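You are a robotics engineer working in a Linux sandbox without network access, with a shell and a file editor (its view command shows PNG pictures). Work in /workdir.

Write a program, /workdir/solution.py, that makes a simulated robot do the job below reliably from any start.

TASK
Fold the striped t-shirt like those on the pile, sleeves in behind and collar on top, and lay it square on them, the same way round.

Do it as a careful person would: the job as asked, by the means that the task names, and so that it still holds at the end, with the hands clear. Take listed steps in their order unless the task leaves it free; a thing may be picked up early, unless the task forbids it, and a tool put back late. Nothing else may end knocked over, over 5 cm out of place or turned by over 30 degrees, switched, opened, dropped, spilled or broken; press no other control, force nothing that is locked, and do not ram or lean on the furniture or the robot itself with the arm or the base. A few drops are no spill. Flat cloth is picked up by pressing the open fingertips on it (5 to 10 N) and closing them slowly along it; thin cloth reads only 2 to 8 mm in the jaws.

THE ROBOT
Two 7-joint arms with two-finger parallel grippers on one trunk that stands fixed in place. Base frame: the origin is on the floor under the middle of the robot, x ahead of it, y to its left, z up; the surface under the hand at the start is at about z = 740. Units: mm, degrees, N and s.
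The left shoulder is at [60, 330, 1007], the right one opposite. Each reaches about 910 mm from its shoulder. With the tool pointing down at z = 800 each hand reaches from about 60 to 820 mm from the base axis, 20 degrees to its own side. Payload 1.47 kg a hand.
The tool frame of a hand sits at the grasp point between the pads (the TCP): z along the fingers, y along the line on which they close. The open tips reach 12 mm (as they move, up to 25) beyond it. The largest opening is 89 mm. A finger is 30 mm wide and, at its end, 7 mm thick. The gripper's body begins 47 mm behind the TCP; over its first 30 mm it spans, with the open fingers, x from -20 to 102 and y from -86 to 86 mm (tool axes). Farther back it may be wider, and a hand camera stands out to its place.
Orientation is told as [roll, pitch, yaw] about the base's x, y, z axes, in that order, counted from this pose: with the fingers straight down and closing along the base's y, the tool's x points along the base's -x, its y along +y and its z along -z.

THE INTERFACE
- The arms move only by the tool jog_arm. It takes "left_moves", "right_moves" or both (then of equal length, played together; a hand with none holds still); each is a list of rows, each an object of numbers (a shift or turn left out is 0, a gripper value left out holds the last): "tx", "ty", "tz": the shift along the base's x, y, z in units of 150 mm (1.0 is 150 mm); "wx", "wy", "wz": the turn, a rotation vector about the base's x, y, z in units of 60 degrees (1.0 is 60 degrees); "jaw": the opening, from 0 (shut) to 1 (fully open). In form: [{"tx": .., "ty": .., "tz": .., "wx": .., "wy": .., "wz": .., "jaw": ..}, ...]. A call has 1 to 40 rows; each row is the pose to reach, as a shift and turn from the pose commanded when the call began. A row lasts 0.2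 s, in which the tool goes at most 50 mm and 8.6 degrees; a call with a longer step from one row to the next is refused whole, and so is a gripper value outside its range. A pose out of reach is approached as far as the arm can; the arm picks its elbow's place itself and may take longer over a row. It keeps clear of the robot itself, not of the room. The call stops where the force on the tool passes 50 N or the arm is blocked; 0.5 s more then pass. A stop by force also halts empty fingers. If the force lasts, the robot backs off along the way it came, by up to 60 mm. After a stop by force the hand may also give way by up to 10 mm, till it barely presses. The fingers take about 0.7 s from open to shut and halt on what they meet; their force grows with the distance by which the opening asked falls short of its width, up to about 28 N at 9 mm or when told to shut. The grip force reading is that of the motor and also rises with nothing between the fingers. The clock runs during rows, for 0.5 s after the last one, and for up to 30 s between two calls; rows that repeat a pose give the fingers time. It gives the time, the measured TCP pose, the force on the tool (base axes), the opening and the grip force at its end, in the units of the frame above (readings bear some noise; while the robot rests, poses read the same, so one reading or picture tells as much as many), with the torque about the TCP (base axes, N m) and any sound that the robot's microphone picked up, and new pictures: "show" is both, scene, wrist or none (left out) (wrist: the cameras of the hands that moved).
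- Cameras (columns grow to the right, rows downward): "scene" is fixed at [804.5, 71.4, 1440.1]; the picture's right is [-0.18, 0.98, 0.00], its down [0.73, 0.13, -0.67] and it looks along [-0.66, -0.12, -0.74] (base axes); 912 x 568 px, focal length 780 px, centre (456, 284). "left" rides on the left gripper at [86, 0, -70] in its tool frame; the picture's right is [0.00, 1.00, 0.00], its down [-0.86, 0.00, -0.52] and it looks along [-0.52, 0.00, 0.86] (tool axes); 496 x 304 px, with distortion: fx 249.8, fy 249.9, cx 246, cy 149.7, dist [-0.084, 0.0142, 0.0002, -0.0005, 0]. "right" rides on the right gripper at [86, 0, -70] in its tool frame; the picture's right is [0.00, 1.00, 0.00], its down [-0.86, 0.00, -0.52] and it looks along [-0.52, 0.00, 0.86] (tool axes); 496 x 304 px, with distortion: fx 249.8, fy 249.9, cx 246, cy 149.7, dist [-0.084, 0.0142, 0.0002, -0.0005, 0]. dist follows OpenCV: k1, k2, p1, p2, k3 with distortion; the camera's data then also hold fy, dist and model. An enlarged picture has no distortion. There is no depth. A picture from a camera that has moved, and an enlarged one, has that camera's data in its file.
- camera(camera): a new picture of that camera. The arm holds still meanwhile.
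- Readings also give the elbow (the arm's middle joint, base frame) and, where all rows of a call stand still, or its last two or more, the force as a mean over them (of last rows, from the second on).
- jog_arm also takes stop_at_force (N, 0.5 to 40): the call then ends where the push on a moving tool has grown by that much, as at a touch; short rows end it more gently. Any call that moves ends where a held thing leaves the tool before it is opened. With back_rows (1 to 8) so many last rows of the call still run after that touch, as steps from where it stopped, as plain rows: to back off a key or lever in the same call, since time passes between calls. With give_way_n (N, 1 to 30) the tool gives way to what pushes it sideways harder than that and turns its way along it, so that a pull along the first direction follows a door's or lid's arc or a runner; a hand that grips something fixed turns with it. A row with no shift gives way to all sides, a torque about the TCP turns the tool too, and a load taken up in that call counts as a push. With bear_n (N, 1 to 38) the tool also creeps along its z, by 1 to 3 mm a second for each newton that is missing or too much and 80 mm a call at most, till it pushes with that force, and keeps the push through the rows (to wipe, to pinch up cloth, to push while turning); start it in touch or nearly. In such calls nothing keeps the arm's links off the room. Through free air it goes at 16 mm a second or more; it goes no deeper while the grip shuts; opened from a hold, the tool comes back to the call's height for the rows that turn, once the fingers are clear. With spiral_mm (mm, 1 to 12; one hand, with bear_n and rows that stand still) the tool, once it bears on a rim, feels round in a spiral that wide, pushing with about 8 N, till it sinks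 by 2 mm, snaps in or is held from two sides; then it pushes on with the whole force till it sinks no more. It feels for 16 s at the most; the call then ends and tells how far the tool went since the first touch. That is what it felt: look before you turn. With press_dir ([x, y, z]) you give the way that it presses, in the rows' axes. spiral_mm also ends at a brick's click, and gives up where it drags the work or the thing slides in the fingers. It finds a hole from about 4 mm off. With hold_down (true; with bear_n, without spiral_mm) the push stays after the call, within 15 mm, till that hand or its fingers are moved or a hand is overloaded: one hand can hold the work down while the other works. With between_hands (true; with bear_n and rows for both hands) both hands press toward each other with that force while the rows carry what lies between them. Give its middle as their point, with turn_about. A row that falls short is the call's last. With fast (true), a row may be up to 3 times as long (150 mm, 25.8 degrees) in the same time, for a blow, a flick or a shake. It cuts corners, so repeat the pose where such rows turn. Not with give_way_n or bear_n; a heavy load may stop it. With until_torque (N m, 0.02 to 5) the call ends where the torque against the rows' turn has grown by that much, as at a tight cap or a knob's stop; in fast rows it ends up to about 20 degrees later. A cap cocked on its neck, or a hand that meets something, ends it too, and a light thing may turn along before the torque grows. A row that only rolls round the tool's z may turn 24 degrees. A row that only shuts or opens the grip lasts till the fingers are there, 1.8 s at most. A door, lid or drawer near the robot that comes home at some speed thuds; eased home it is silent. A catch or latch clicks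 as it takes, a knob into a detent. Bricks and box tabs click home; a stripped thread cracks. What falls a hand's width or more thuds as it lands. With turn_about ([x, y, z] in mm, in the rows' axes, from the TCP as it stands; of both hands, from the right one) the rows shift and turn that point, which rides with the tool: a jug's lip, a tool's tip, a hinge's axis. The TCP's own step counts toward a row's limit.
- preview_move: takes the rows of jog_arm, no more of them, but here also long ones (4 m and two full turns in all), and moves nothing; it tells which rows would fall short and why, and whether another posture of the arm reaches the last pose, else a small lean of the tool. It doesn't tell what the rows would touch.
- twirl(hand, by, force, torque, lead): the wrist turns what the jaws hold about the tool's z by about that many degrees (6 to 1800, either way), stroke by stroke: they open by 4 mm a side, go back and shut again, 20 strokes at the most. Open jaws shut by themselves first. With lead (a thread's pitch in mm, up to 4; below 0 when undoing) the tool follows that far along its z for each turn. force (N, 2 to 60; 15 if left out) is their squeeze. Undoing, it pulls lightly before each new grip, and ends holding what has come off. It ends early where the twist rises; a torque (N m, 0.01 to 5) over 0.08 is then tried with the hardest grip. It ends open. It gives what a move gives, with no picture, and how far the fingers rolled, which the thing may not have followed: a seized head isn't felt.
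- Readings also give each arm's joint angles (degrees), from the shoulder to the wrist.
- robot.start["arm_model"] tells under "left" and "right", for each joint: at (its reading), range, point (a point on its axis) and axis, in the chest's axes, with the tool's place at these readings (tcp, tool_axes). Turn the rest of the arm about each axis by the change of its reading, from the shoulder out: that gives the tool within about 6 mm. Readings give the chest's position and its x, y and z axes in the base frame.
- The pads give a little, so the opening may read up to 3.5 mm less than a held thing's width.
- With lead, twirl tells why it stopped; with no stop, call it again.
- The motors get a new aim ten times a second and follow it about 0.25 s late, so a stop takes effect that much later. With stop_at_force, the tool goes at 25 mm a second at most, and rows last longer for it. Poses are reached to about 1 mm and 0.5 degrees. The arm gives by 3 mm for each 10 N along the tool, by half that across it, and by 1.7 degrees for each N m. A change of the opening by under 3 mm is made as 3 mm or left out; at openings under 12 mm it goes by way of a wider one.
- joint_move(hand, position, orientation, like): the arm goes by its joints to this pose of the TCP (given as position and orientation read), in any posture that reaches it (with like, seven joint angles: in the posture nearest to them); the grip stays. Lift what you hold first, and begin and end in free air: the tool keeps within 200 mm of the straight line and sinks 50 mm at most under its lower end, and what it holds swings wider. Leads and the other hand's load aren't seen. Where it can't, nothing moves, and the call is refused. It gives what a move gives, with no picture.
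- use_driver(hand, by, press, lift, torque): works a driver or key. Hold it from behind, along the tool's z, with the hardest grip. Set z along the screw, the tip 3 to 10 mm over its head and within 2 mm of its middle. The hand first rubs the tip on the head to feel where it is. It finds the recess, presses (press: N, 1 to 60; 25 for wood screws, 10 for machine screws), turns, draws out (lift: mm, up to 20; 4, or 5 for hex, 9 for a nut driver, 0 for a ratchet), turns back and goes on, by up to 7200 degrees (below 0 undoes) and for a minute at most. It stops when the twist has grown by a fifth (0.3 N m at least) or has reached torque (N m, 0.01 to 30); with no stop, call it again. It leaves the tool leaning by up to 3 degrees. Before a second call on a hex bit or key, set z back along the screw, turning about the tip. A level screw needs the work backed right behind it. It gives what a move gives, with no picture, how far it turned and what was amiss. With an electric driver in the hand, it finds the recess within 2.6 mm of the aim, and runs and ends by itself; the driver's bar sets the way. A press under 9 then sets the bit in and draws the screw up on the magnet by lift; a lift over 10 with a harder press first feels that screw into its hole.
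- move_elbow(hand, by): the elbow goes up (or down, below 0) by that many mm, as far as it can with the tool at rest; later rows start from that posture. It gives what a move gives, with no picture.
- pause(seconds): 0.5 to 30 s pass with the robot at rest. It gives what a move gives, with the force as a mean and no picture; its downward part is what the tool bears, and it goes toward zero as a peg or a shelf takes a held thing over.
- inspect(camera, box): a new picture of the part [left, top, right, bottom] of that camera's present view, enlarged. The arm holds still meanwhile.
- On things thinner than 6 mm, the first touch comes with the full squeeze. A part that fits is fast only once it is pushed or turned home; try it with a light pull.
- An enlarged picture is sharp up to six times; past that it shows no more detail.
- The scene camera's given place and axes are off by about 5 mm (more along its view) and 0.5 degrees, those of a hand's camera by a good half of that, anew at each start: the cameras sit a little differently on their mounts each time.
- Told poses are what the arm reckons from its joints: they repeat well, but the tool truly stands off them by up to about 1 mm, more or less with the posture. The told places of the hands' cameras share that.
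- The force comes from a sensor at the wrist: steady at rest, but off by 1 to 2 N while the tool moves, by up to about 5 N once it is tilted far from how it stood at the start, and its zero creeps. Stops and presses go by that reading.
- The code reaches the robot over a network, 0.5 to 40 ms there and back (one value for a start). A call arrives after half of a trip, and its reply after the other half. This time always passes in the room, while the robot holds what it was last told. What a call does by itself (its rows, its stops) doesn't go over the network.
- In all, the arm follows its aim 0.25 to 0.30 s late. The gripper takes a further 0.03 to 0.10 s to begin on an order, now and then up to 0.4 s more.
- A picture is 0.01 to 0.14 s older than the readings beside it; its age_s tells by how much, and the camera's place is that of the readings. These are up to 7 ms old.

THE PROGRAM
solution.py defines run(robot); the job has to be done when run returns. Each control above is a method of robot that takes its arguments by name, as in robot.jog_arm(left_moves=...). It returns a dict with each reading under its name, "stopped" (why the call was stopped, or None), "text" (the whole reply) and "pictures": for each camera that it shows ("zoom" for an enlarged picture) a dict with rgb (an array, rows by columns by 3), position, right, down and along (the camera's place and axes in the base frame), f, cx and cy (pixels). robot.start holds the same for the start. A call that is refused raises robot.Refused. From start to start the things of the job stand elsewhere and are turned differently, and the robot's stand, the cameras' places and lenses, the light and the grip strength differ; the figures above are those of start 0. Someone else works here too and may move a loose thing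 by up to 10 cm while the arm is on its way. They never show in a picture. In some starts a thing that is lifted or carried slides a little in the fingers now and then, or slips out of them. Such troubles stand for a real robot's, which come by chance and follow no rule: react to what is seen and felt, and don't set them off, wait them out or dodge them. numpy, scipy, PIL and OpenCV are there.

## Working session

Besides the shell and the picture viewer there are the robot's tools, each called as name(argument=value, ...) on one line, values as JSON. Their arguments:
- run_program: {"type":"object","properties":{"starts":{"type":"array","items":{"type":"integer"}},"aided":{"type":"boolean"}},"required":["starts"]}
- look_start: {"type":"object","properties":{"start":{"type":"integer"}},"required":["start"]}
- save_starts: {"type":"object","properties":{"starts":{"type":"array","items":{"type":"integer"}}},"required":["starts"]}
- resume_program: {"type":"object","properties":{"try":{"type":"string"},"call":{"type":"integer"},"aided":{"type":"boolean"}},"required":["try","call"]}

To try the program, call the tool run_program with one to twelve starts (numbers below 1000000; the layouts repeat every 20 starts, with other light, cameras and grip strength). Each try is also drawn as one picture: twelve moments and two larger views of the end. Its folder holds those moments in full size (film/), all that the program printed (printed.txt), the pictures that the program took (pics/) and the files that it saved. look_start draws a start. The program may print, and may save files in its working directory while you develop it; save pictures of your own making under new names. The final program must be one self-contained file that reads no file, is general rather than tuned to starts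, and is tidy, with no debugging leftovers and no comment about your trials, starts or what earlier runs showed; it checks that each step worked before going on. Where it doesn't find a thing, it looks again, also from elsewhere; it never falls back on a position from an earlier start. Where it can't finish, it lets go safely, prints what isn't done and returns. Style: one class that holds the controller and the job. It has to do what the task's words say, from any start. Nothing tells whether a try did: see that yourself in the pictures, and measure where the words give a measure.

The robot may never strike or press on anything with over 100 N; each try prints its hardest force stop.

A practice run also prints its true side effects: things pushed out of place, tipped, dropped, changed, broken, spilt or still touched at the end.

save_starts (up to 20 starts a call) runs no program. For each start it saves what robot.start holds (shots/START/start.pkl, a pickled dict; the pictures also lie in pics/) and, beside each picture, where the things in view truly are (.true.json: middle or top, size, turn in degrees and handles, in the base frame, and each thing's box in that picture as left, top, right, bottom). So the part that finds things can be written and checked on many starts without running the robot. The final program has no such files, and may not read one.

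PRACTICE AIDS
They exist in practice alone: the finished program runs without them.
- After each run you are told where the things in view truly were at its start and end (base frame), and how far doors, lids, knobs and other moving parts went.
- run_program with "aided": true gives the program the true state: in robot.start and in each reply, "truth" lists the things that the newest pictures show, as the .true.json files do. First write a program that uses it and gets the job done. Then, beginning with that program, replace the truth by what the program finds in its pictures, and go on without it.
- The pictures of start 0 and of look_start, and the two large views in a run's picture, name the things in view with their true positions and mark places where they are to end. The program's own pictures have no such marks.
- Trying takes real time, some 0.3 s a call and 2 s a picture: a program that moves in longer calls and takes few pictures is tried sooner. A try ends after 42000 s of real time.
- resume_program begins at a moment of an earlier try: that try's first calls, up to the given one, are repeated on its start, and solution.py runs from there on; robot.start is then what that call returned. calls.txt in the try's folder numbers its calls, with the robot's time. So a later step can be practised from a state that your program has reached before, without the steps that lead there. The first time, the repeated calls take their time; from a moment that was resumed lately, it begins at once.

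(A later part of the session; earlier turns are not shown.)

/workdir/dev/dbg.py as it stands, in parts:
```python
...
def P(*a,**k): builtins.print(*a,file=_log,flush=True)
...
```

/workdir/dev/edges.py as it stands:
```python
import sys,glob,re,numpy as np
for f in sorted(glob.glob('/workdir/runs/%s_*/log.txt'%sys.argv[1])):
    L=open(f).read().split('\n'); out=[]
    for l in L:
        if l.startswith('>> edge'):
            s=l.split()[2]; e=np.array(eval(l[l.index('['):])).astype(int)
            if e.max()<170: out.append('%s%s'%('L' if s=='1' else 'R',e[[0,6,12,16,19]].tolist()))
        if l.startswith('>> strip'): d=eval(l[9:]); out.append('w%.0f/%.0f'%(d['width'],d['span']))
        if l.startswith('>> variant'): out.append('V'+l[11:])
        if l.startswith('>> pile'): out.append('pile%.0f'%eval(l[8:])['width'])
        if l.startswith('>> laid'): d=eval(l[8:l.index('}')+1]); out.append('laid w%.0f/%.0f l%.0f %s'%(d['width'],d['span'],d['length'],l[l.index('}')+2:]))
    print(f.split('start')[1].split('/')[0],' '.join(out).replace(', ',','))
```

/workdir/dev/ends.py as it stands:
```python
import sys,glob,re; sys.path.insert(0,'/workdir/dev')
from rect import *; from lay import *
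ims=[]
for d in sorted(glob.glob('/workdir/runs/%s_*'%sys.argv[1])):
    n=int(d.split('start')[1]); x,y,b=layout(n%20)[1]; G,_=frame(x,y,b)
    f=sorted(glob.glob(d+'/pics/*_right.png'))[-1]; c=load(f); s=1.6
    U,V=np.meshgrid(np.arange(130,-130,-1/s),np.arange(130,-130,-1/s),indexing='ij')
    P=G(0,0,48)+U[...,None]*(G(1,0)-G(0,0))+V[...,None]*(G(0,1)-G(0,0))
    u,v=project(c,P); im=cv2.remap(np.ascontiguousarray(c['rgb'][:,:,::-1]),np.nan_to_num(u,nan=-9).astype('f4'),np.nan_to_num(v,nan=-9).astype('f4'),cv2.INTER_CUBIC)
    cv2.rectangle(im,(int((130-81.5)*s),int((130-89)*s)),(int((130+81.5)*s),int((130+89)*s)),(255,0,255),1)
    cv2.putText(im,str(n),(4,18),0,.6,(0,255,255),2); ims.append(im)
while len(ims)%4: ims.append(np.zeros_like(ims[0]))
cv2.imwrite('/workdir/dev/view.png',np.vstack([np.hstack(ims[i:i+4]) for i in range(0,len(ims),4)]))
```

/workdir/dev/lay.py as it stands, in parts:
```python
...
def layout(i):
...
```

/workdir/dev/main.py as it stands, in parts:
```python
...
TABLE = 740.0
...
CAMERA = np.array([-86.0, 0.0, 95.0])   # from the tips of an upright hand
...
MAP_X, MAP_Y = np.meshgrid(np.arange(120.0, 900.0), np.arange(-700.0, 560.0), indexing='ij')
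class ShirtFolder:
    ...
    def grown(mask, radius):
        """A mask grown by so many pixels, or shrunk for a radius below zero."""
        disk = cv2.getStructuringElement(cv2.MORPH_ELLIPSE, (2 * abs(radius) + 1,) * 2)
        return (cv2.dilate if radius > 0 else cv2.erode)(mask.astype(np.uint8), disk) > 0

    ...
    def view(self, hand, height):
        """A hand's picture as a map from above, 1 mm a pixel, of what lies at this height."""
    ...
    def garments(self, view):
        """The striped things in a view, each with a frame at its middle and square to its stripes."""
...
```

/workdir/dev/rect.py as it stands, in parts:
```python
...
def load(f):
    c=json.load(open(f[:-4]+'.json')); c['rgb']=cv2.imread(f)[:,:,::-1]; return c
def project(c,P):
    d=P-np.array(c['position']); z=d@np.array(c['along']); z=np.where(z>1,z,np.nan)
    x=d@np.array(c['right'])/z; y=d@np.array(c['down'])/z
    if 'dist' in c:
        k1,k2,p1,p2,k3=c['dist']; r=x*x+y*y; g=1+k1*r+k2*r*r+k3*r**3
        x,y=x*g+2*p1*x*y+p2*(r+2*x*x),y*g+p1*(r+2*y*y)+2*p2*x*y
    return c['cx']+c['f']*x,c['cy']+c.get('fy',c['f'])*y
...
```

```bash
cd /workdir/dev; python3 edges.py 023; grep -c FAIL ../runs/023_*/log.txt; grep -h "follow\|>> pile\|unmoved False" ../runs/023_*/log.txt | cut -c1-200; python3 ends.py 023
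```

```text
201 pile160 L[73,73,75,78,80] L[78,80,80,83,82] R[72,73,74,75,75] w153/160 laid w156/165 l188 [-10.0,7.0,-1.0,1.0] [91.0,-6.0]
203 pile160 L[70,70,73,78,81] L[75,76,77,80,82] R[70,70,72,73,74] w148/157 laid w162/178 l181 [-4.0,4.0,-7.0,9.0] [79.0,-4.0]
205 pile160 L[67,69,72,76,78] L[75,76,74,76,76] R[64,67,72,75,75] w144/153 laid w157/173 l188 [-4.0,10.0,-7.0,4.0] [88.0,2.0]
206 pile161 L[76,78,81,84,87] L[84,85,86,88,89] R[66,65,68,70,71] w153/162 laid w168/184 l187 [-9.0,5.0,-13.0,7.0] [88.0,-14.0]
207 pile159 L[63,63,67,72,75] L[71,71,71,73,75] R[71,72,76,78,76] w146/155 laid w165/184 l186 [-6.0,7.0,-14.0,9.0] [84.0,2.0]
208 pile159 R[69,70,75,78,81] R[76,77,77,79,79] L[64,65,68,72,74] w145/155 laid w154/166 l184 [-9.0,3.0,8.0,13.0] [86.0,5.0]
210 pile162 R[75,74,78,79,81] R[79,80,81,82,84] L[72,73,71,73,73] w153/159 laid w163/174 l197 [-0.0,18.0,-3.0,8.0] [96.0,7.0]
212 pile161 L[62,67,70,75,78] L[70,69,66,67,68] R[68,71,76,79,83] w141/152 L[69,67,66,67,67] R[69,71,76,79,83] w140/152 laid w160/177 l184 [-3.0,6.0,1.0,15.0] [86.0,2.0]
214 pile159 L[70,76,77,81,83] L[78,81,79,80,81] R[72,72,73,74,74] w152/157 laid w162/168 l189 [-10.0,6.0,-7.0,-0.0] [95.0,-10.0]
216 pile159 L[69,70,74,79,82] L[72,74,79,83,86] R[73,72,75,75,75] w152/162 laid w162/171 l183 [-9.0,1.0,-5.0,4.0] [83.0,-7.0]
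217 pile160 L[68,70,74,80,84] L[71,75,75,78,80] R[72,73,75,75,75] w150/156 laid w154/163 l188 [-10.0,5.0,-2.0,-0.0] [88.0,1.0]
218 pile159 L[69,74,76,79,81] L[79,82,81,82,83] R[70,71,74,76,76] w155/162 laid w176/192 l192 [-8.0,12.0,-16.0,14.0] [92.0,-4.0]
../runs/023_start201/log.txt:0
../runs/023_start203/log.txt:0
../runs/023_start205/log.txt:0
../runs/023_start206/log.txt:0
../runs/023_start207/log.txt:0
../runs/023_start208/log.txt:0
../runs/023_start210/log.txt:0
../runs/023_start212/log.txt:0
../runs/023_start214/log.txt:0
../runs/023_start216/log.txt:0
../runs/023_start217/log.txt:0
../runs/023_start218/log.txt:0
>> pile {'origin': [429.0, -375.4], 'angle': -17.5, 'width': 159.6, 'length': 174.3, 'span': 161.8, 'height': 42.3}
>> follow True {'origin': [429.0, -375.4], 'angle': -17.5, 'width': 159.6, 'length': 174.3, 'span': 161.8, 'height': 42.3}
>> pile {'origin': [462.6, -331.0], 'angle': -26.0, 'width': 159.7, 'length': 174.4, 'span': 161.4, 'height': 36.5}
>> follow False {'origin': [462.6, -331.0], 'angle': -26.0, 'width': 159.7, 'length': 174.4, 'span': 161.4, 'height': 36.5}
>> follow True {'origin': [462.6, -331.0], 'angle': -26.0, 'width': 159.7, 'length': 174.4, 'span': 161.4, 'height': 36.5}
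>> pile {'origin': [349.3, -394.0], 'angle': 12.3, 'width': 160.2, 'length': 175.4, 'span': 161.9, 'height': 33.8}
>> follow True {'origin': [349.3, -394.0], 'angle': 12.3, 'width': 160.2, 'length': 175.4, 'span': 161.9, 'height': 33.8}
>> pile {'origin': [318.5, -332.3], 'angle': -11.2, 'width': 161.0, 'length': 175.9, 'span': 162.8, 'height': 37.9}
>> follow True {'origin': [318.5, -332.3], 'angle': -11.2, 'width': 161.0, 'length': 175.9, 'span': 162.8, 'height': 37.9}
>> pile {'origin': [331.5, -391.3], 'angle': 1.4, 'width': 159.2, 'length': 174.7, 'span': 161.7, 'height': 35.4}
>> follow True {'origin': [331.5, -391.3], 'angle': 1.4, 'width': 159.2, 'length': 174.7, 'span': 161.7, 'height': 35.4}
>> pile {'origin': [298.2, -185.9], 'angle': -32.1, 'width': 159.2, 'length': 173.5, 'span': 161.6, 'height': 41.5}
>> follow True {'origin': [298.2, -185.9], 'angle': -32.1, 'width': 159.2, 'length': 173.5, 'span': 161.6, 'height': 41.5}
>> pile {'origin': [419.3, -242.4], 'angle': 5.8, 'width': 162.0, 'length': 178.4, 'span': 164.0, 'height': 36.3}
>> follow True {'origin': [419.3, -242.4], 'angle': 5.8, 'width': 162.0, 'length': 178.4, 'span': 164.0, 'height': 36.3}
>> pile {'origin': [436.5, -362.1], 'angle': -6.3, 'width': 161.1, 'length': 176.7, 'span': 163.5, 'height': 42.7}
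>> unmoved False
>> follow True {'origin': [436.5, -362.1], 'angle': -6.3, 'width': 161.1, 'length': 176.7, 'span': 163.5, 'height': 42.7}
>> pile {'origin': [295.5, -299.0], 'angle': -34.4, 'width': 159.2, 'length': 173.5, 'span': 161.3, 'height': 41.4}
>> follow True {'origin': [295.5, -299.0], 'angle': -34.4, 'width': 159.2, 'length': 173.5, 'span': 161.3, 'height': 41.4}
>> pile {'origin': [301.1, -275.6], 'angle': -24.4, 'width': 159.4, 'length': 173.7, 'span': 161.7, 'height': 41.9}
>> follow True {'origin': [301.1, -275.6], 'angle': -24.4, 'width': 159.4, 'length': 173.7, 'span': 161.7, 'height': 41.9}
>> pile {'origin': [399.5, -278.5], 'angle': -17.4, 'width': 159.8, 'length': 173.8, 'span': 161.8, 'height': 44.9}
>> follow True {'origin': [399.5, -278.5], 'angle': -17.4, 'width': 159.8, 'length': 173.8, 'span': 161.8, 'height': 44.9}
>> pile {'origin': [358.1, -353.4], 'angle': -2.1, 'width': 159.3, 'length': 174.4, 'span': 161.9, 'height': 47.0}
>> follow True {'origin': [358.1, -353.4], 'angle': -2.1, 'width': 159.3, 'length': 174.4, 'span': 161.9, 'height': 47.0}
```

View /workdir/dev/view.png

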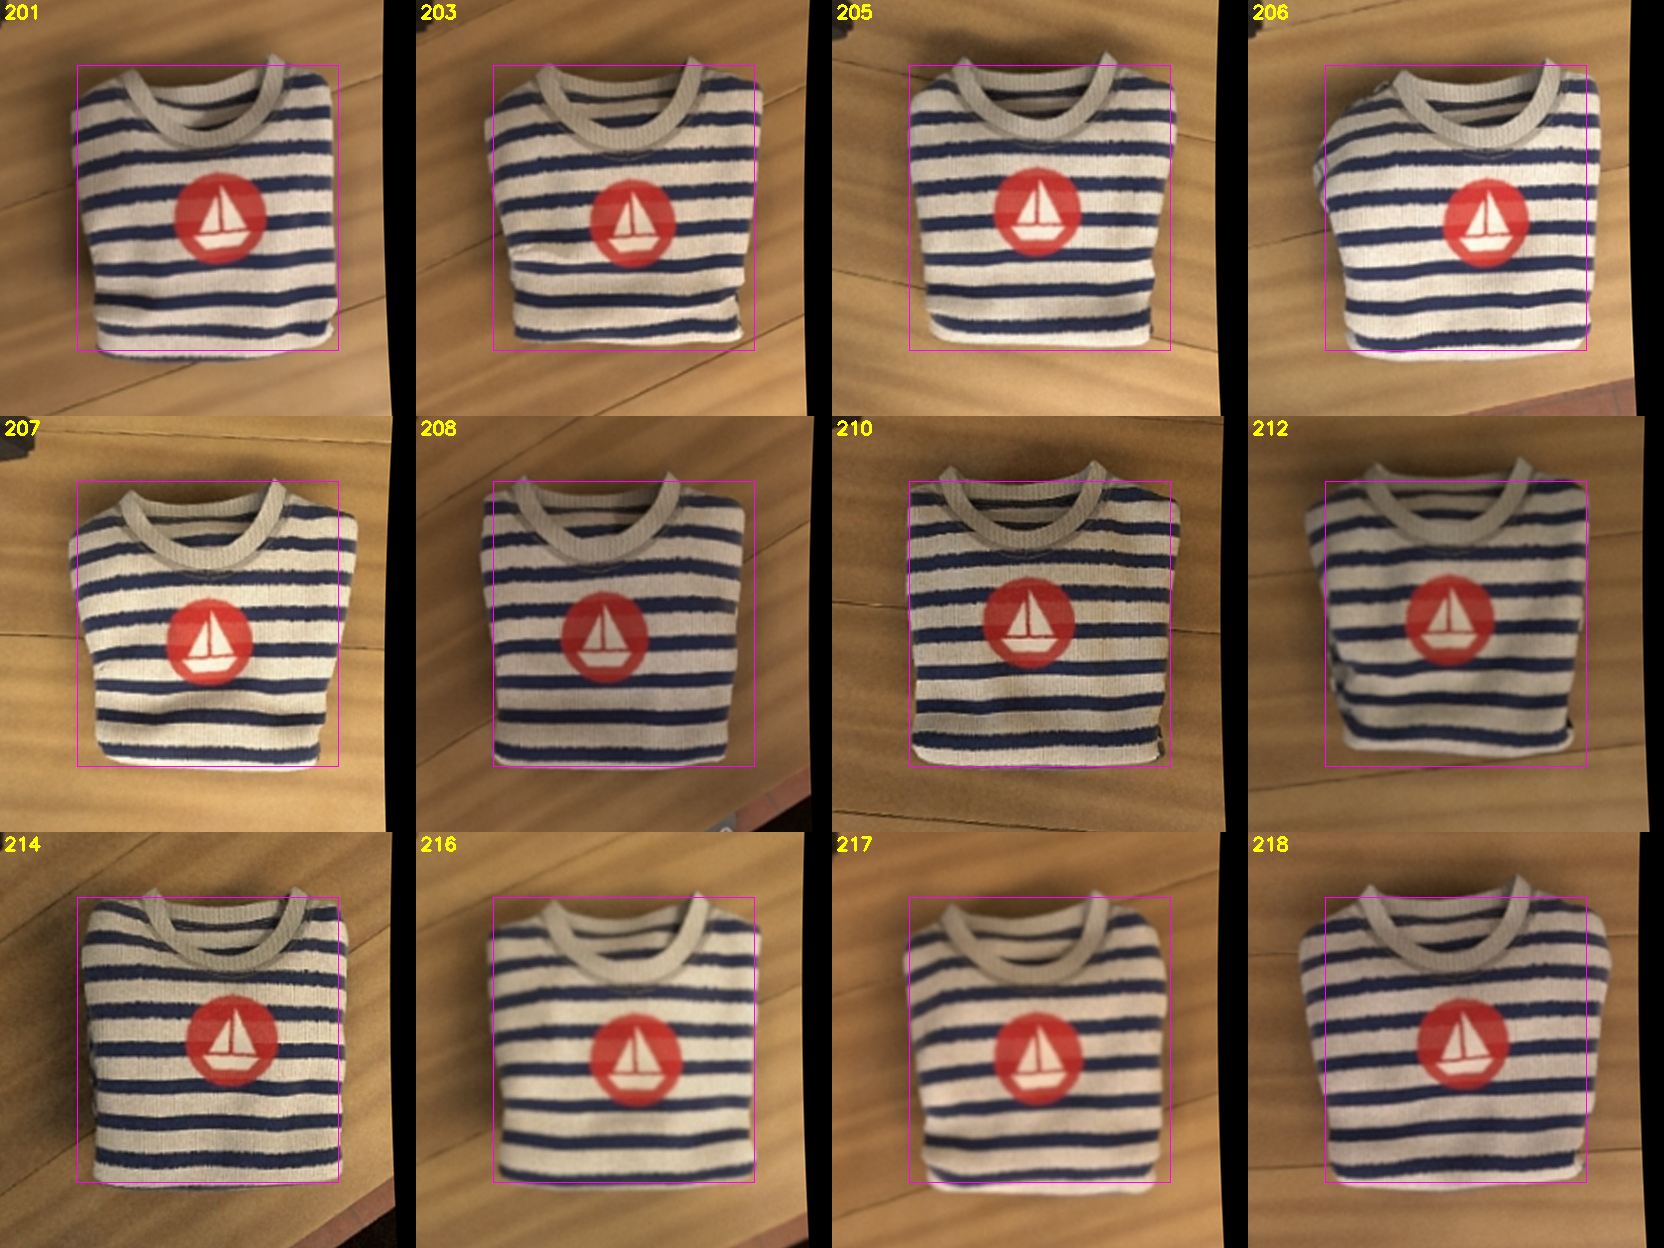

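```bash
cd /workdir/dev; for d in ../runs/022_* ../runs/023_*; do f=$d/log.txt; echo ${d##*start} $(grep variant $f | cut -c12-) $(grep "^pinch" $f | grep -v "g39\|g40\|g69\|g70" | grep -o "g[0-9.]* F[0-9]*" | tr '\n' ' ') $(grep ">> strip" $f | tail -1 | grep -o "'width.*" ) $(grep ">> laid" $f | grep -o "'span.*"); done; python3 - <<'EOF'
import cv2,glob,numpy as np
ims=[]
for d in sorted(glob.glob('/workdir/runs/023_*')):
    im=cv2.imread(sorted(glob.glob(d+'/pics/*_scene.png'))[-1]); ims.append(im)
print(len(ims),ims[0].shape)
EOF
ls ../runs/023_start218/pics; grep -n "" ../runs/023_start212/log.txt | sed -n 28,60p | cut -c1-170
```

```text
140 0 g4.5 F7 g5.2 F7 g4.9 F7 g5.2 F7 g8.0 F7 g7.7 F9 'width': 137.5, 'length': 348.4, 'span': 142.1} 'span': 165.7} [-6.0, 3.0, 9.0, 15.0] [83.0, 1.0]
142 0 g4.0 F7 g4.4 F7 g5.2 F7 g4.8 F7 g7.2 F6 g7.2 F8 'width': 140.4, 'length': 350.9, 'span': 153.4} 'span': 166.3} [-6.0, 16.0, -0.0, 8.0] [89.0, -2.0]
144 0 g4.8 F8 g4.0 F7 g5.2 F7 g4.8 F7 g7.1 F7 g8.0 F8 'width': 143.6, 'length': 352.3, 'span': 150.3} 'span': 182.3} [-4.0, 11.0, -6.0, 12.0] [87.0, -0.0]
159 0 g4.1 F7 g5.3 F7 g4.1 F6 g4.1 F8 g8.0 F7 g7.1 F7 'width': 141.8, 'length': 351.4, 'span': 147.6} 'span': 169.4} [-7.0, 6.0, 4.0, 9.0] [87.0, 2.0]
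160 1 g4.3 F7 g3.5 F9 g3.9 F7 g3.5 F7 g8.6 F7 g7.4 F8 'width': 145.1, 'length': 349.6, 'span': 154.3} 'span': 167.2} [-6.0, 17.0, -4.0, 0.0] [97.0, 6.0]
162 1 g4.1 F7 g3.5 F6 g5.2 F8 g3.5 F7 g6.7 F7 g7.2 F8 'width': 142.6, 'length': 352.3, 'span': 152.5} 'span': 167.3} [-5.0, 13.0, 4.0, 13.0] [90.0, -0.0]
164 1 g4.8 F7 g4.8 F6 g4.4 F7 g3.6 F8 g8.4 F8 g7.2 F8 'width': 137.6, 'length': 349.5, 'span': 142.2} 'span': 161.0} [-4.0, 12.0, 4.0, 7.0] [88.0, 8.0]
179 1 g4.4 F6 g3.9 F9 g3.9 F7 g5.2 F7 g8.3 F8 g6.8 F7 'width': 136.8, 'length': 349.2, 'span': 140.4} 'span': 150.8} [-6.0, 4.0, 11.0, 2.0] [87.0, 3.0]
180 2 g4.1 F7 g3.5 F7 g4.3 F8 g4.1 F7 g8.7 F8 g8.4 F7 'width': 136.9, 'length': 347.9, 'span': 144.4} 'span': 162.8} [-5.0, 8.0, 1.0, 4.0] [89.0, 0.0]
182 2 g3.6 F7 g4.0 F6 g4.4 F8 g3.6 F7 g6.8 F7 g6.8 F8 'width': 134.5, 'length': 347.6, 'span': 143.5} 'span': 150.1} [-9.0, 5.0, 6.0, -4.0] [86.0, -2.0]
184 2 g4.4 F7 g3.6 F7 g4.4 F7 g4.4 F6 g8.0 F7 g9.7 F8 'width': 144.7, 'length': 349.0, 'span': 154.1} 'span': 164.8} [-7.0, 11.0, 1.0, 4.0] [91.0, -4.0]
199 2 g4.0 F7 g4.4 F6 g4.8 F8 g6.4 F7 g8.4 F7 g7.6 F9 'width': 145.4, 'length': 348.5, 'span': 152.9} 'span': 173.1} [-2.0, 16.0, 7.0, 17.0] [90.0, -1.0]
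201 g4.7 F7 g5.3 F7 g4.7 F7 g4.3 F7 g9.6 F6 g8.1 F7 'width': 152.8, 'length': 351.3, 'span': 159.9} 'span': 164.9} [-10.0, 7.0, -1.0, 1.0] [91.0, -6.0]
203 g4.8 F7 g7.2 F7 g4.3 F8 g4.3 F8 g7.2 F7 g8.4 F8 'width': 148.4, 'length': 349.2, 'span': 157.2} 'span': 178.2} [-4.0, 4.0, -7.0, 9.0] [79.0, -4.0]
205 g5.2 F7 g5.2 F7 g4.8 F7 g4.0 F7 g8.8 F8 g6.8 F9 'width': 144.3, 'length': 346.1, 'span': 152.9} 'span': 172.9} [-4.0, 10.0, -7.0, 4.0] [88.0, 2.0]
206 g5.6 F7 g5.3 F8 g6.5 F8 g4.1 F7 g8.0 F8 g7.1 F8 'width': 153.2, 'length': 351.8, 'span': 162.3} 'span': 184.3} [-9.0, 5.0, -13.0, 7.0] [88.0, -14.0]
207 g5.6 F8 g6.7 F7 g6.4 F7 g4.8 F7 g8.4 F7 g7.6 F8 'width': 145.7, 'length': 350.6, 'span': 154.8} 'span': 183.9} [-6.0, 7.0, -14.0, 9.0] [84.0, 2.0]
208 g3.7 F7 g5.5 F7 g5.5 F7 g4.8 F7 g8.1 F7 g8.1 F8 'width': 144.7, 'length': 349.8, 'span': 155.1} 'span': 166.5} [-9.0, 3.0, 8.0, 13.0] [86.0, 5.0]
210 g4.1 F7 g4.9 F7 g4.9 F7 g4.3 F7 g8.9 F7 g7.3 F8 'width': 152.9, 'length': 345.2, 'span': 158.7} 'span': 173.5} [-0.0, 18.0, -3.0, 8.0] [96.0, 7.0]
212 g4.4 F8 g4.0 F7 g4.0 F8 g4.0 F7 g7.6 F7 g7.2 F7 'width': 140.4, 'length': 353.7, 'span': 152.1} 'span': 177.2} [-3.0, 6.0, 1.0, 15.0] [86.0, 2.0]
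214 g4.4 F7 g4.8 F7 g4.0 F7 g4.4 F7 g7.2 F7 g7.6 F8 'width': 152.0, 'length': 348.7, 'span': 157.3} 'span': 168.4} [-10.0, 6.0, -7.0, -0.0] [95.0, -10.0]
216 g5.6 F7 g6.0 F8 g4.8 F6 g4.8 F7 g8.1 F8 g7.5 F7 'width': 151.8, 'length': 351.4, 'span': 162.5} 'span': 171.3} [-9.0, 1.0, -5.0, 4.0] [83.0, -7.0]
217 g3.5 F7 g4.4 F8 g4.4 F7 g4.0 F7 g7.7 F6 g8.4 F8 'width': 149.7, 'length': 350.1, 'span': 156.4} 'span': 163.3} [-10.0, 5.0, -2.0, -0.0] [88.0, 1.0]
218 g3.7 F7 g5.3 F8 g4.0 F7 g6.8 F7 g8.1 F8 g7.8 F7 'width': 154.6, 'length': 349.4, 'span': 161.5} 'span': 191.5} [-8.0, 12.0, -16.0, 14.0] [92.0, -4.0]
12 (568, 912, 3)
000_left.json
000_left.png
000_right.json
000_right.png
000_scene.json
000_scene.png
003_left.json
003_left.png
004_right.json
004_right.png
006_right.json
006_right.png
009_right.json
009_right.png
011_right.json
011_right.png
013_left.json
013_left.png
014_right.json
014_right.png
015_scene.json
015_scene.png
022_left.json
022_left.png
023_right.json
023_right.png
033_left.json
033_left.png
034_right.json
034_right.png
035_scene.json
035_scene.png
041_left.json
041_left.png
042_right.json
042_right.png
052_left.json
052_left.png
053_right.json
053_right.png
054_scene.json
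054_scene.png
055_right.json
055_right.png
061_left.json
061_left.png
062_right.json
062_right.png
069_left.json
069_left.png
070_left.json
070_left.png
079_right.json
079_right.png
080_right.json
080_right.png
28:>> unmoved True
29:pinch:179 t=61.4 real=1529  [341, -31, 774] g39.6 F1 sw51 | [615, -1, 774] g40.4 F0 sw63
30:pinch:183 t=69.3 real=1850  [341, -33, 769] g4.0 F8 sw51 | [616, 0, 767] g4.0 F7 sw63
31:fold_side:462 t=74.5 real=2044  [341, -43, 777] g4.0 F1 sw46 | [616, -15, 775] g4.0 F0 sw79
32:release:189 t=76.0 real=2085  [342, -43, 777] g17.6 F1 sw46 | [616, -15, 775] g17.6 F0 sw79
33:fold_side:465 t=79.0 real=2109  [346, -76, 935] g17.6 F1 sw48 | [621, -48, 934] g17.6 F0 sw62
34:look_at_shirt:390 t=81.9 real=2116  [350, 151, 1130] g88.8 F0 sw66 | [380, -75, 1131] g88.8 F0 sw58
35:>> frames {'origin': [303.5, 7.6], 'angle': 9.2} {'origin': [314.0, 21.8], 'angle': 8.1} [0.0, 0.0]
36:>> edge 1 [70.0, 71.0, 69.0, 69.0, 69.0, 68.0, 69.0, 67.0, 68.0, 67.0, 67.0, 67.0, 66.0, 66.0, 66.0, 66.0, 67.0, 68.0, 68.0, 68.0]
37:>> edge -1 [68.0, 68.0, 70.0, 70.0, 70.0, 70.0, 71.0, 72.0, 73.0, 73.0, 74.0, 76.0, 76.0, 77.0, 78.0, 78.0, 79.0, 81.0, 82.0, 83.0]
38:>> strip {'origin': [308.8, 16.4], 'angle': 6.9, 'width': 141.1, 'length': 354.4, 'span': 152.4}
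39:stand_by:162 t=85.1 real=2128  [430, 201, 1001] g88.8 F0 sw73 | [430, -200, 1000] g88.8 F0 sw71
40:fold_onto_pile:519 t=95.1 real=2154  [471, 98, 828] g70.4 F1 sw46 | [486, -22, 829] g70.4 F0 sw3
41:>> unmoved False
42:release:189 t=97.1 real=2162  [471, 98, 828] g39.6 F0 sw46 | [486, -22, 830] g39.2 F0 sw3
43:rise:157 t=98.3 real=2164  [472, 99, 934] g39.2 F1 sw50 | [486, -23, 934] g39.2 F1 sw1
44:stand_by:162 t=100.6 real=2171  [430, 199, 1001] g39.6 F0 sw49 | [430, -198, 1000] g39.2 F0 sw-1
45:look_at_shirt:390 t=109.4 real=2194  [350, 131, 1131] g88.8 F1 sw58 | [387, -96, 1130] g88.8 F1 sw60
46:>> frames {'origin': [303.6, 10.5], 'angle': 9.4} {'origin': [314.3, 23.3], 'angle': 8.0} [0.0, 0.0]
47:>> edge 1 [69.0, 69.0, 68.0, 68.0, 68.0, 67.0, 67.0, 67.0, 66.0, 66.0, 66.0, 66.0, 66.0, 66.0, 65.0, 66.0, 67.0, 68.0, 67.0, 67.0]
48:>> edge -1 [69.0, 70.0, 71.0, 71.0, 71.0, 71.0, 71.0, 72.0, 74.0, 74.0, 75.0, 76.0, 76.0, 77.0, 78.0, 78.0, 79.0, 81.0, 82.0, 83.0]
49:>> strip {'origin': [309.0, 17.2], 'angle': 7.2, 'width': 140.4, 'length': 353.7, 'span': 152.1}
50:stand_by:162 t=111.6 real=2203  [430, 201, 999] g88.8 F1 sw68 | [429, -200, 999] g88.8 F0 sw68
51:fold_onto_pile:519 t=122.1 real=2230  [472, 100, 828] g70.4 F1 sw47 | [486, -21, 830] g70.0 F1 sw3
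52:>> unmoved True
53:pinch:179 t=123.6 real=2242  [471, 99, 781] g70.4 F0 sw44 | [487, -21, 782] g70.0 F1 sw4
54:pinch:183 t=133.8 real=2669  [472, 99, 770] g7.6 F7 sw44 | [488, -19, 768] g7.2 F7 sw4
55:fold_onto_pile:523 t=135.9 real=2742  [480, 102, 979] g7.2 F1 sw52 | [492, -20, 978] g7.2 F1 sw0
56:carry_to_pile:484 t=139.8 real=2868  [605, -318, 974] g7.2 F1 sw49 | [592, -438, 976] g7.2 F1 sw-0
57:>> near {'origin': [500.8, -358.4], 'area': 1268.0, 'radius': 35.5, 'height': 29.7}
58:>> follow True {'origin': [436.5, -362.1], 'angle': -6.3, 'width': 161.1, 'length': 176.7, 'span': 163.5, 'height': 42.7}
59:lay_down:499 t=141.7 real=2923  [602, -324, 976] g7.2 F1 sw48 | [589, -445, 976] g7.2 F1 sw-0
60:lay_down:502 t=144.9 real=2996  [472, -309, 834] g7.2 F1 sw50 | [459, -430, 834] g7.2 F1 sw-0
```

```bash
cd /workdir/dev; grep -h ">> unmoved" ../runs/0{18,19,21,22}_*/log.txt | awk '{print $3}' | sort -n | tail -15 | tr '\n' ' '; ls ../runs/023_start212/*.jpg | xargs -n1 basename | tr '\n' ' '; python3 - <<'EOF'
import cv2,glob,numpy as np
fs=sorted(glob.glob('/workdir/runs/023_start212/map*.jpg'))[13:21]
ims=[cv2.imread(f)[150:680,260:760] for f in fs]
for im,f in zip(ims,fs): cv2.putText(im,f[-15:],(4,18),0,.6,(0,255,255),2)
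cv2.imwrite('/workdir/dev/view.png',np.vstack([np.hstack(ims[:4]),np.hstack(ims[4:])]))
EOF
```

```text
455 480 573 585 589 643 692 849 1122 1131 1142 1215 1264 1391 1745 map01_left.jpg map02_right.jpg map03_right.jpg map04_right.jpg map05_right.jpg map06_left.jpg map07_right.jpg map08_left.jpg map09_right.jpg map10_left.jpg map11_right.jpg map12_left.jpg map13_right.jpg map14_left.jpg map15_right.jpg map16_left.jpg map17_right.jpg map18_left.jpg map19_right.jpg map20_left.jpg map21_right.jpg map22_left.jpg map23_right.jpg 
```

View /workdir/dev/view.png

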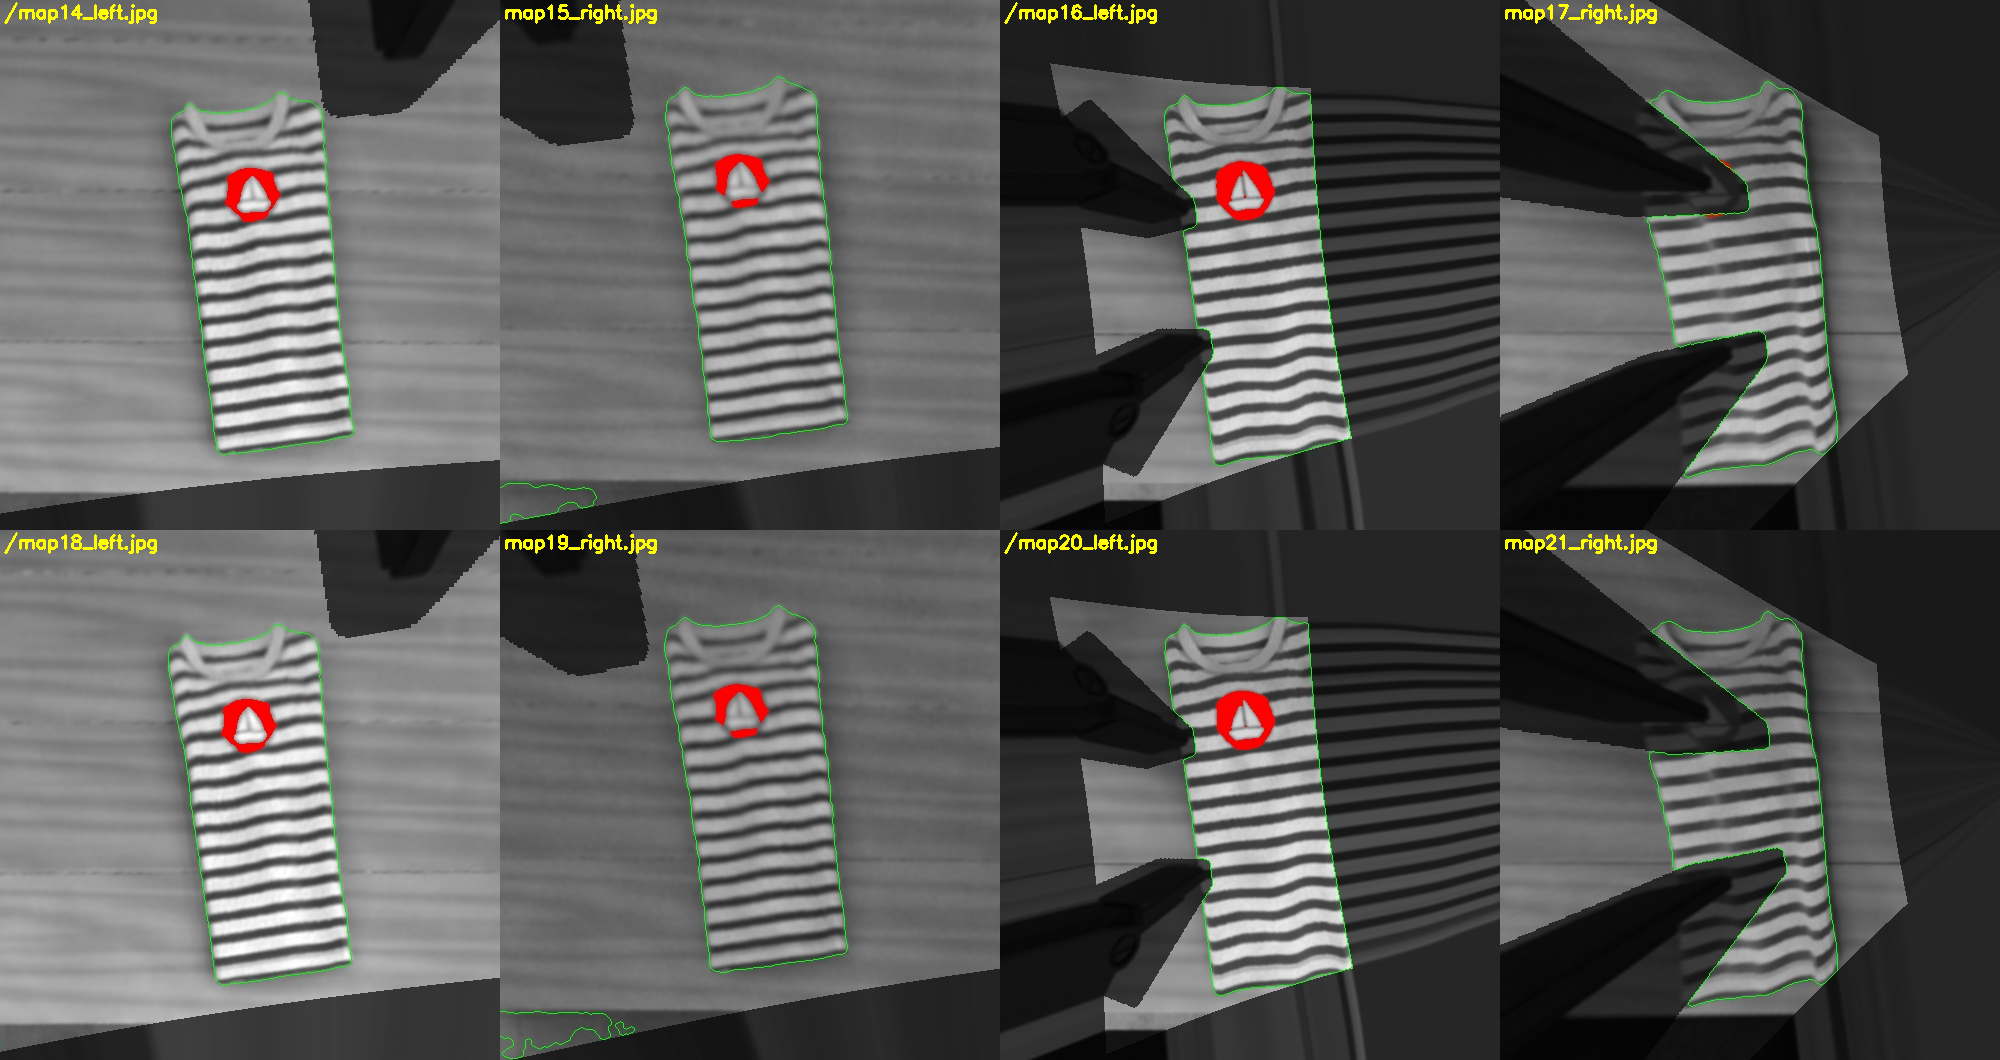

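```bash
cd /workdir/dev; cat > t_unm.py <<'EOF'
import sys,glob,json; sys.path.insert(0,'/workdir/dev')
import numpy as np, main, cv2
from main import *
from rect import load
from multiprocessing import Pool
def V(f,h,gap):
    c=load(f); c={**c,**{k:np.array(c[k]) for k in ('position','right','down','along')}}
    class R:
        start={'left_finger_gap':gap,'right_finger_gap':gap}
        def camera(s,camera): return {'pictures':{camera:c}}
    s=ShirtFolder(R()); rot=Rotation.align_vectors([c['right'],c['along']],[[0,1,0],[.52,0,-.86]])[0]
    tip=c['position']-rot.apply(CAMERA); s.pose=lambda h:(tip,rot)
    v=s.view('left',h); v.tip=tip; return s,v
def one(d):
    fs=sorted(glob.glob(d+'/pics/*_left.png'))[1:]; out=[]
    pairs=[(f,f[:-12]+'%03d_right.png'%(int(f[-12:-9])+1)) for f in fs]
    pairs=[p for p in pairs if glob.glob(p[1])]
    last=None
    for p in pairs:
        z=load(p[0])['position'][2]
        if z>1180:
            last=[]
            for f in p:
                s,v=V(f,5,89); last+=sorted([g for g in s.garments(v) if len(g.points)>36000],key=lambda g:-g.origin[1])[:1]
        elif z<960 and last:
            strip=len(last[0].points)<65000
            vs=[V(f,8,70 if strip else 40)[1] for f in p]; res=[]
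            for sh in ((0,0),(25,0),(-25,0),(0,25),(0,-25),(45,0),(-45,0),(0,45),(0,-45)):
                r=lambda m:np.roll(m,sh,(0,1))
                inside=s.grown(np.logical_and.reduce([r(g.mask) for g in last]),-10)
                outside=~s.grown(np.logical_or.reduce([r(g.view.cloth|~g.view.seen) for g in last]),10)
                w=0
                for v in vs:
                    close=s.grown(v.seen,-8)&(np.hypot(MAP_X-v.eye[0],MAP_Y-v.eye[1])<1.3*(v.eye[2]-TABLE))
                    w+=(close&np.where(v.cloth,outside,inside)).sum()
                res.append(int(w))
            out.append(('S' if strip else 'f',res))
    return d[-3:],out
with Pool(6) as P:
    for n,o in P.imap(one,sorted(glob.glob('/workdir/runs/023_*'))+sorted(glob.glob('/workdir/runs/022_*'))):
        print(n,*o)
EOF
nproc; time python3 t_unm.py
```

```text
2
201 ('f', [0, 3471, 4597, 1087, 1180, 5140, 11217, 2917, 3222]) ('f', [0, 3445, 4253, 1608, 3554, 4928, 10014, 4793, 8556]) ('S', [108, 1384, 1644, 6503, 5679, 1492, 4581, 18267, 15257])
203 ('f', [6, 3156, 3541, 1816, 547, 4909, 10517, 3724, 2622]) ('f', [0, 3633, 3600, 2310, 2851, 4926, 9538, 5538, 7669]) ('S', [108, 2244, 862, 5718, 7167, 2377, 3899, 18353, 16724])
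205 ('f', [0, 3157, 3108, 930, 746, 4726, 9581, 2795, 2598]) ('f', [0, 2516, 2820, 1892, 3686, 3928, 8297, 5335, 8783]) ('S', [0, 1813, 1692, 5257, 8057, 2113, 4651, 17543, 18273])
206 ('f', [18, 3102, 4049, 1577, 723, 4876, 10994, 3406, 2753]) ('f', [0, 3545, 4127, 1564, 3314, 5119, 10314, 4384, 8077]) ('S', [88, 2046, 1068, 8144, 5121, 2285, 4030, 20287, 14762])
207 ('f', [0, 2720, 3198, 905, 1105, 4524, 9425, 2238, 3046]) ('f', [0, 3079, 3315, 1445, 4693, 4689, 8574, 4953, 9929]) ('S', [31, 1584, 1719, 3533, 7648, 1915, 4623, 14874, 17738])
208 ('f', [0, 3007, 3623, 725, 1410, 4803, 10225, 2793, 3277]) ('f', [0, 2855, 3720, 2996, 2248, 4887, 9994, 7878, 5138]) ('S', [0, 1972, 1077, 3973, 9142, 2057, 4094, 16844, 19404])
210 ('f', [0, 1873, 3815, 692, 622, 3738, 10026, 2426, 1946]) ('f', [0, 1221, 3006, 3206, 1498, 3403, 8856, 8600, 4869]) ('S', [0, 858, 3822, 4895, 6700, 1117, 7352, 15830, 15843])
212 ('f', [0, 2998, 3110, 876, 817, 4951, 9491, 2602, 2262]) ('f', [0, 2478, 1860, 1274, 2994, 4076, 7520, 4223, 6843]) ('S', [264, 2526, 377, 1837, 10690, 3165, 3073, 14060, 20713]) ('S', [213, 2115, 390, 2926, 10159, 2819, 3067, 16207, 19978])
214 ('f', [191, 2822, 4140, 1160, 941, 4459, 10842, 3151, 2944]) ('f', [0, 3322, 3286, 1579, 2972, 4882, 9178, 4447, 6968]) ('S', [22, 1670, 1198, 5669, 6374, 1916, 4453, 17405, 15669])
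216 ('f', [0, 2937, 4364, 994, 1186, 4695, 11004, 2886, 3281]) ('f', [0, 3053, 4112, 1773, 3398, 5062, 10341, 4821, 8262]) ('S', [287, 1737, 1519, 4943, 8301, 1769, 4398, 16907, 17975])
217 ('f', [0, 2883, 3222, 2275, 294, 4125, 9818, 4168, 1765]) ('f', [0, 2967, 3063, 1655, 1209, 4492, 9224, 4567, 5592]) ('S', [0, 1040, 2336, 3282, 3779, 1041, 5406, 14238, 13168])
218 ('f', [0, 2728, 4372, 1606, 367, 4396, 11040, 3374, 2118]) ('f', [0, 2544, 4066, 2535, 2018, 4100, 9902, 5822, 6256]) ('S', [0, 2191, 1789, 5328, 5666, 2516, 4782, 16976, 14752])
140 ('f', [3, 3725, 3144, 1866, 721, 5399, 9869, 3759, 2429]) ('f', [0, 3422, 2961, 2266, 2942, 4710, 8651, 5900, 7923]) ('S', [0, 2770, 631, 5035, 8061, 2808, 3340, 18712, 18731])
142 ('f', [0, 3367, 3504, 1874, 649, 4869, 9962, 3893, 2798]) ('f', [0, 3361, 3402, 2433, 2799, 4778, 9318, 5587, 7532]) ('S', [0, 1857, 1528, 7020, 5922, 2097, 4369, 20321, 15940])
144 ('f', [0, 2053, 3262, 1686, 1037, 3892, 9895, 4110, 3329]) ('f', [0, 3123, 3425, 1813, 2531, 5345, 9670, 4620, 6790]) ('S', [0, 853, 1617, 6047, 5441, 908, 5026, 18701, 14951])
159 ('f', [0, 2591, 3794, 985, 975, 4567, 10400, 2918, 2992]) ('f', [0, 2990, 3611, 2197, 4046, 4785, 9172, 5749, 9146]) ('S', [0, 1594, 1720, 4773, 8364, 1624, 4610, 17810, 18993])
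160 ('f', [0, 2868, 3979, 1183, 771, 4557, 10678, 3005, 2788]) ('f', [0, 3159, 3875, 2138, 3345, 4622, 9577, 5484, 8090]) ('S', [0, 1511, 2641, 5784, 6712, 1632, 5808, 18739, 16511])
162 ('f', [0, 3422, 4284, 1424, 1115, 5254, 10842, 3351, 3174]) ('f', [0, 3324, 3797, 1548, 3157, 5089, 9648, 4766, 7642]) ('S', [0, 1260, 2143, 5645, 6095, 1389, 4960, 18453, 15932])
164 ('f', [0, 2504, 3438, 438, 1286, 4490, 9977, 3696, 3552]) ('f', [0, 4886, 3639, 1617, 4164, 6588, 9513, 4749, 9120]) ('S', [37, 1757, 1822, 5346, 8337, 2833, 4473, 19000, 18572])
179 ('f', [0, 3601, 3609, 1461, 824, 5229, 10086, 3379, 2627]) ('f', [0, 2352, 3358, 2716, 3794, 4417, 8902, 6471, 9048]) ('S', [0, 2319, 1738, 4635, 9359, 2447, 4474, 18113, 20242])
180 ('f', [0, 2990, 3570, 1891, 680, 4664, 10250, 3883, 2809]) ('f', [0, 2737, 3625, 2159, 3226, 4539, 9433, 5433, 8203]) ('S', [0, 1422, 1790, 5192, 6416, 1476, 4592, 18671, 16926])
182 ('f', [1, 3398, 3353, 2008, 674, 5103, 9831, 3841, 2729]) ('f', [0, 2836, 3876, 2239, 2807, 4776, 10095, 5639, 7386]) ('S', [169, 2853, 746, 7393, 7376, 2863, 3505, 21229, 18023])
184 ('f', [0, 1769, 3734, 1818, 822, 3743, 10123, 4278, 3010]) ('f', [0, 2769, 3392, 1935, 2520, 4862, 9443, 4927, 6848]) ('S', [0, 1303, 1563, 4355, 5789, 1341, 4420, 16718, 15237])
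199 ('f', [0, 3380, 3139, 1019, 665, 4813, 9159, 2804, 2026]) ('f', [0, 1474, 2472, 2185, 2793, 3449, 7732, 5922, 7475]) ('S', [0, 1539, 1329, 5923, 5763, 1804, 4252, 18564, 15573])
real	0m44.238s
user	1m23.045s
sys	0m4.237s
```

```bash
cd /workdir/dev; python3 - <<'EOF'
import cv2,glob,numpy as np,sys
from rect import *; from lay import *
rows=[]
for n in (218,207,206,217,201,214):
    d='/workdir/runs/023_start%d'%n; x,y,b=layout(n%20)[1]
    c=load(d+'/pics/000_scene.png'); u,v=project(c,np.array([[x,y,850.]])); u,v=int(u[0]),int(v[0])
    fs=sorted(glob.glob(d+'/film/*.png')); ims=[]
    for f in fs[-5:]:
        im=cv2.imread(f); k=im.shape[1]/912; im=cv2.copyMakeBorder(im,200,200,200,200,0)
        uu,vv=int(u*k)+200,int(v*k)+200; r=int(135*k)
        im=cv2.resize(im[vv-r:vv+r,uu-r:uu+r],(330,330),interpolation=cv2.INTER_CUBIC); cv2.putText(im,'%d %s'%(n,f.split('_')[-1]),(4,18),0,.6,(0,255,255),2); ims.append(im)
    rows.append(np.hstack(ims))
cv2.imwrite('view.png',np.vstack(rows))
EOF
```

```text
(no output)
```

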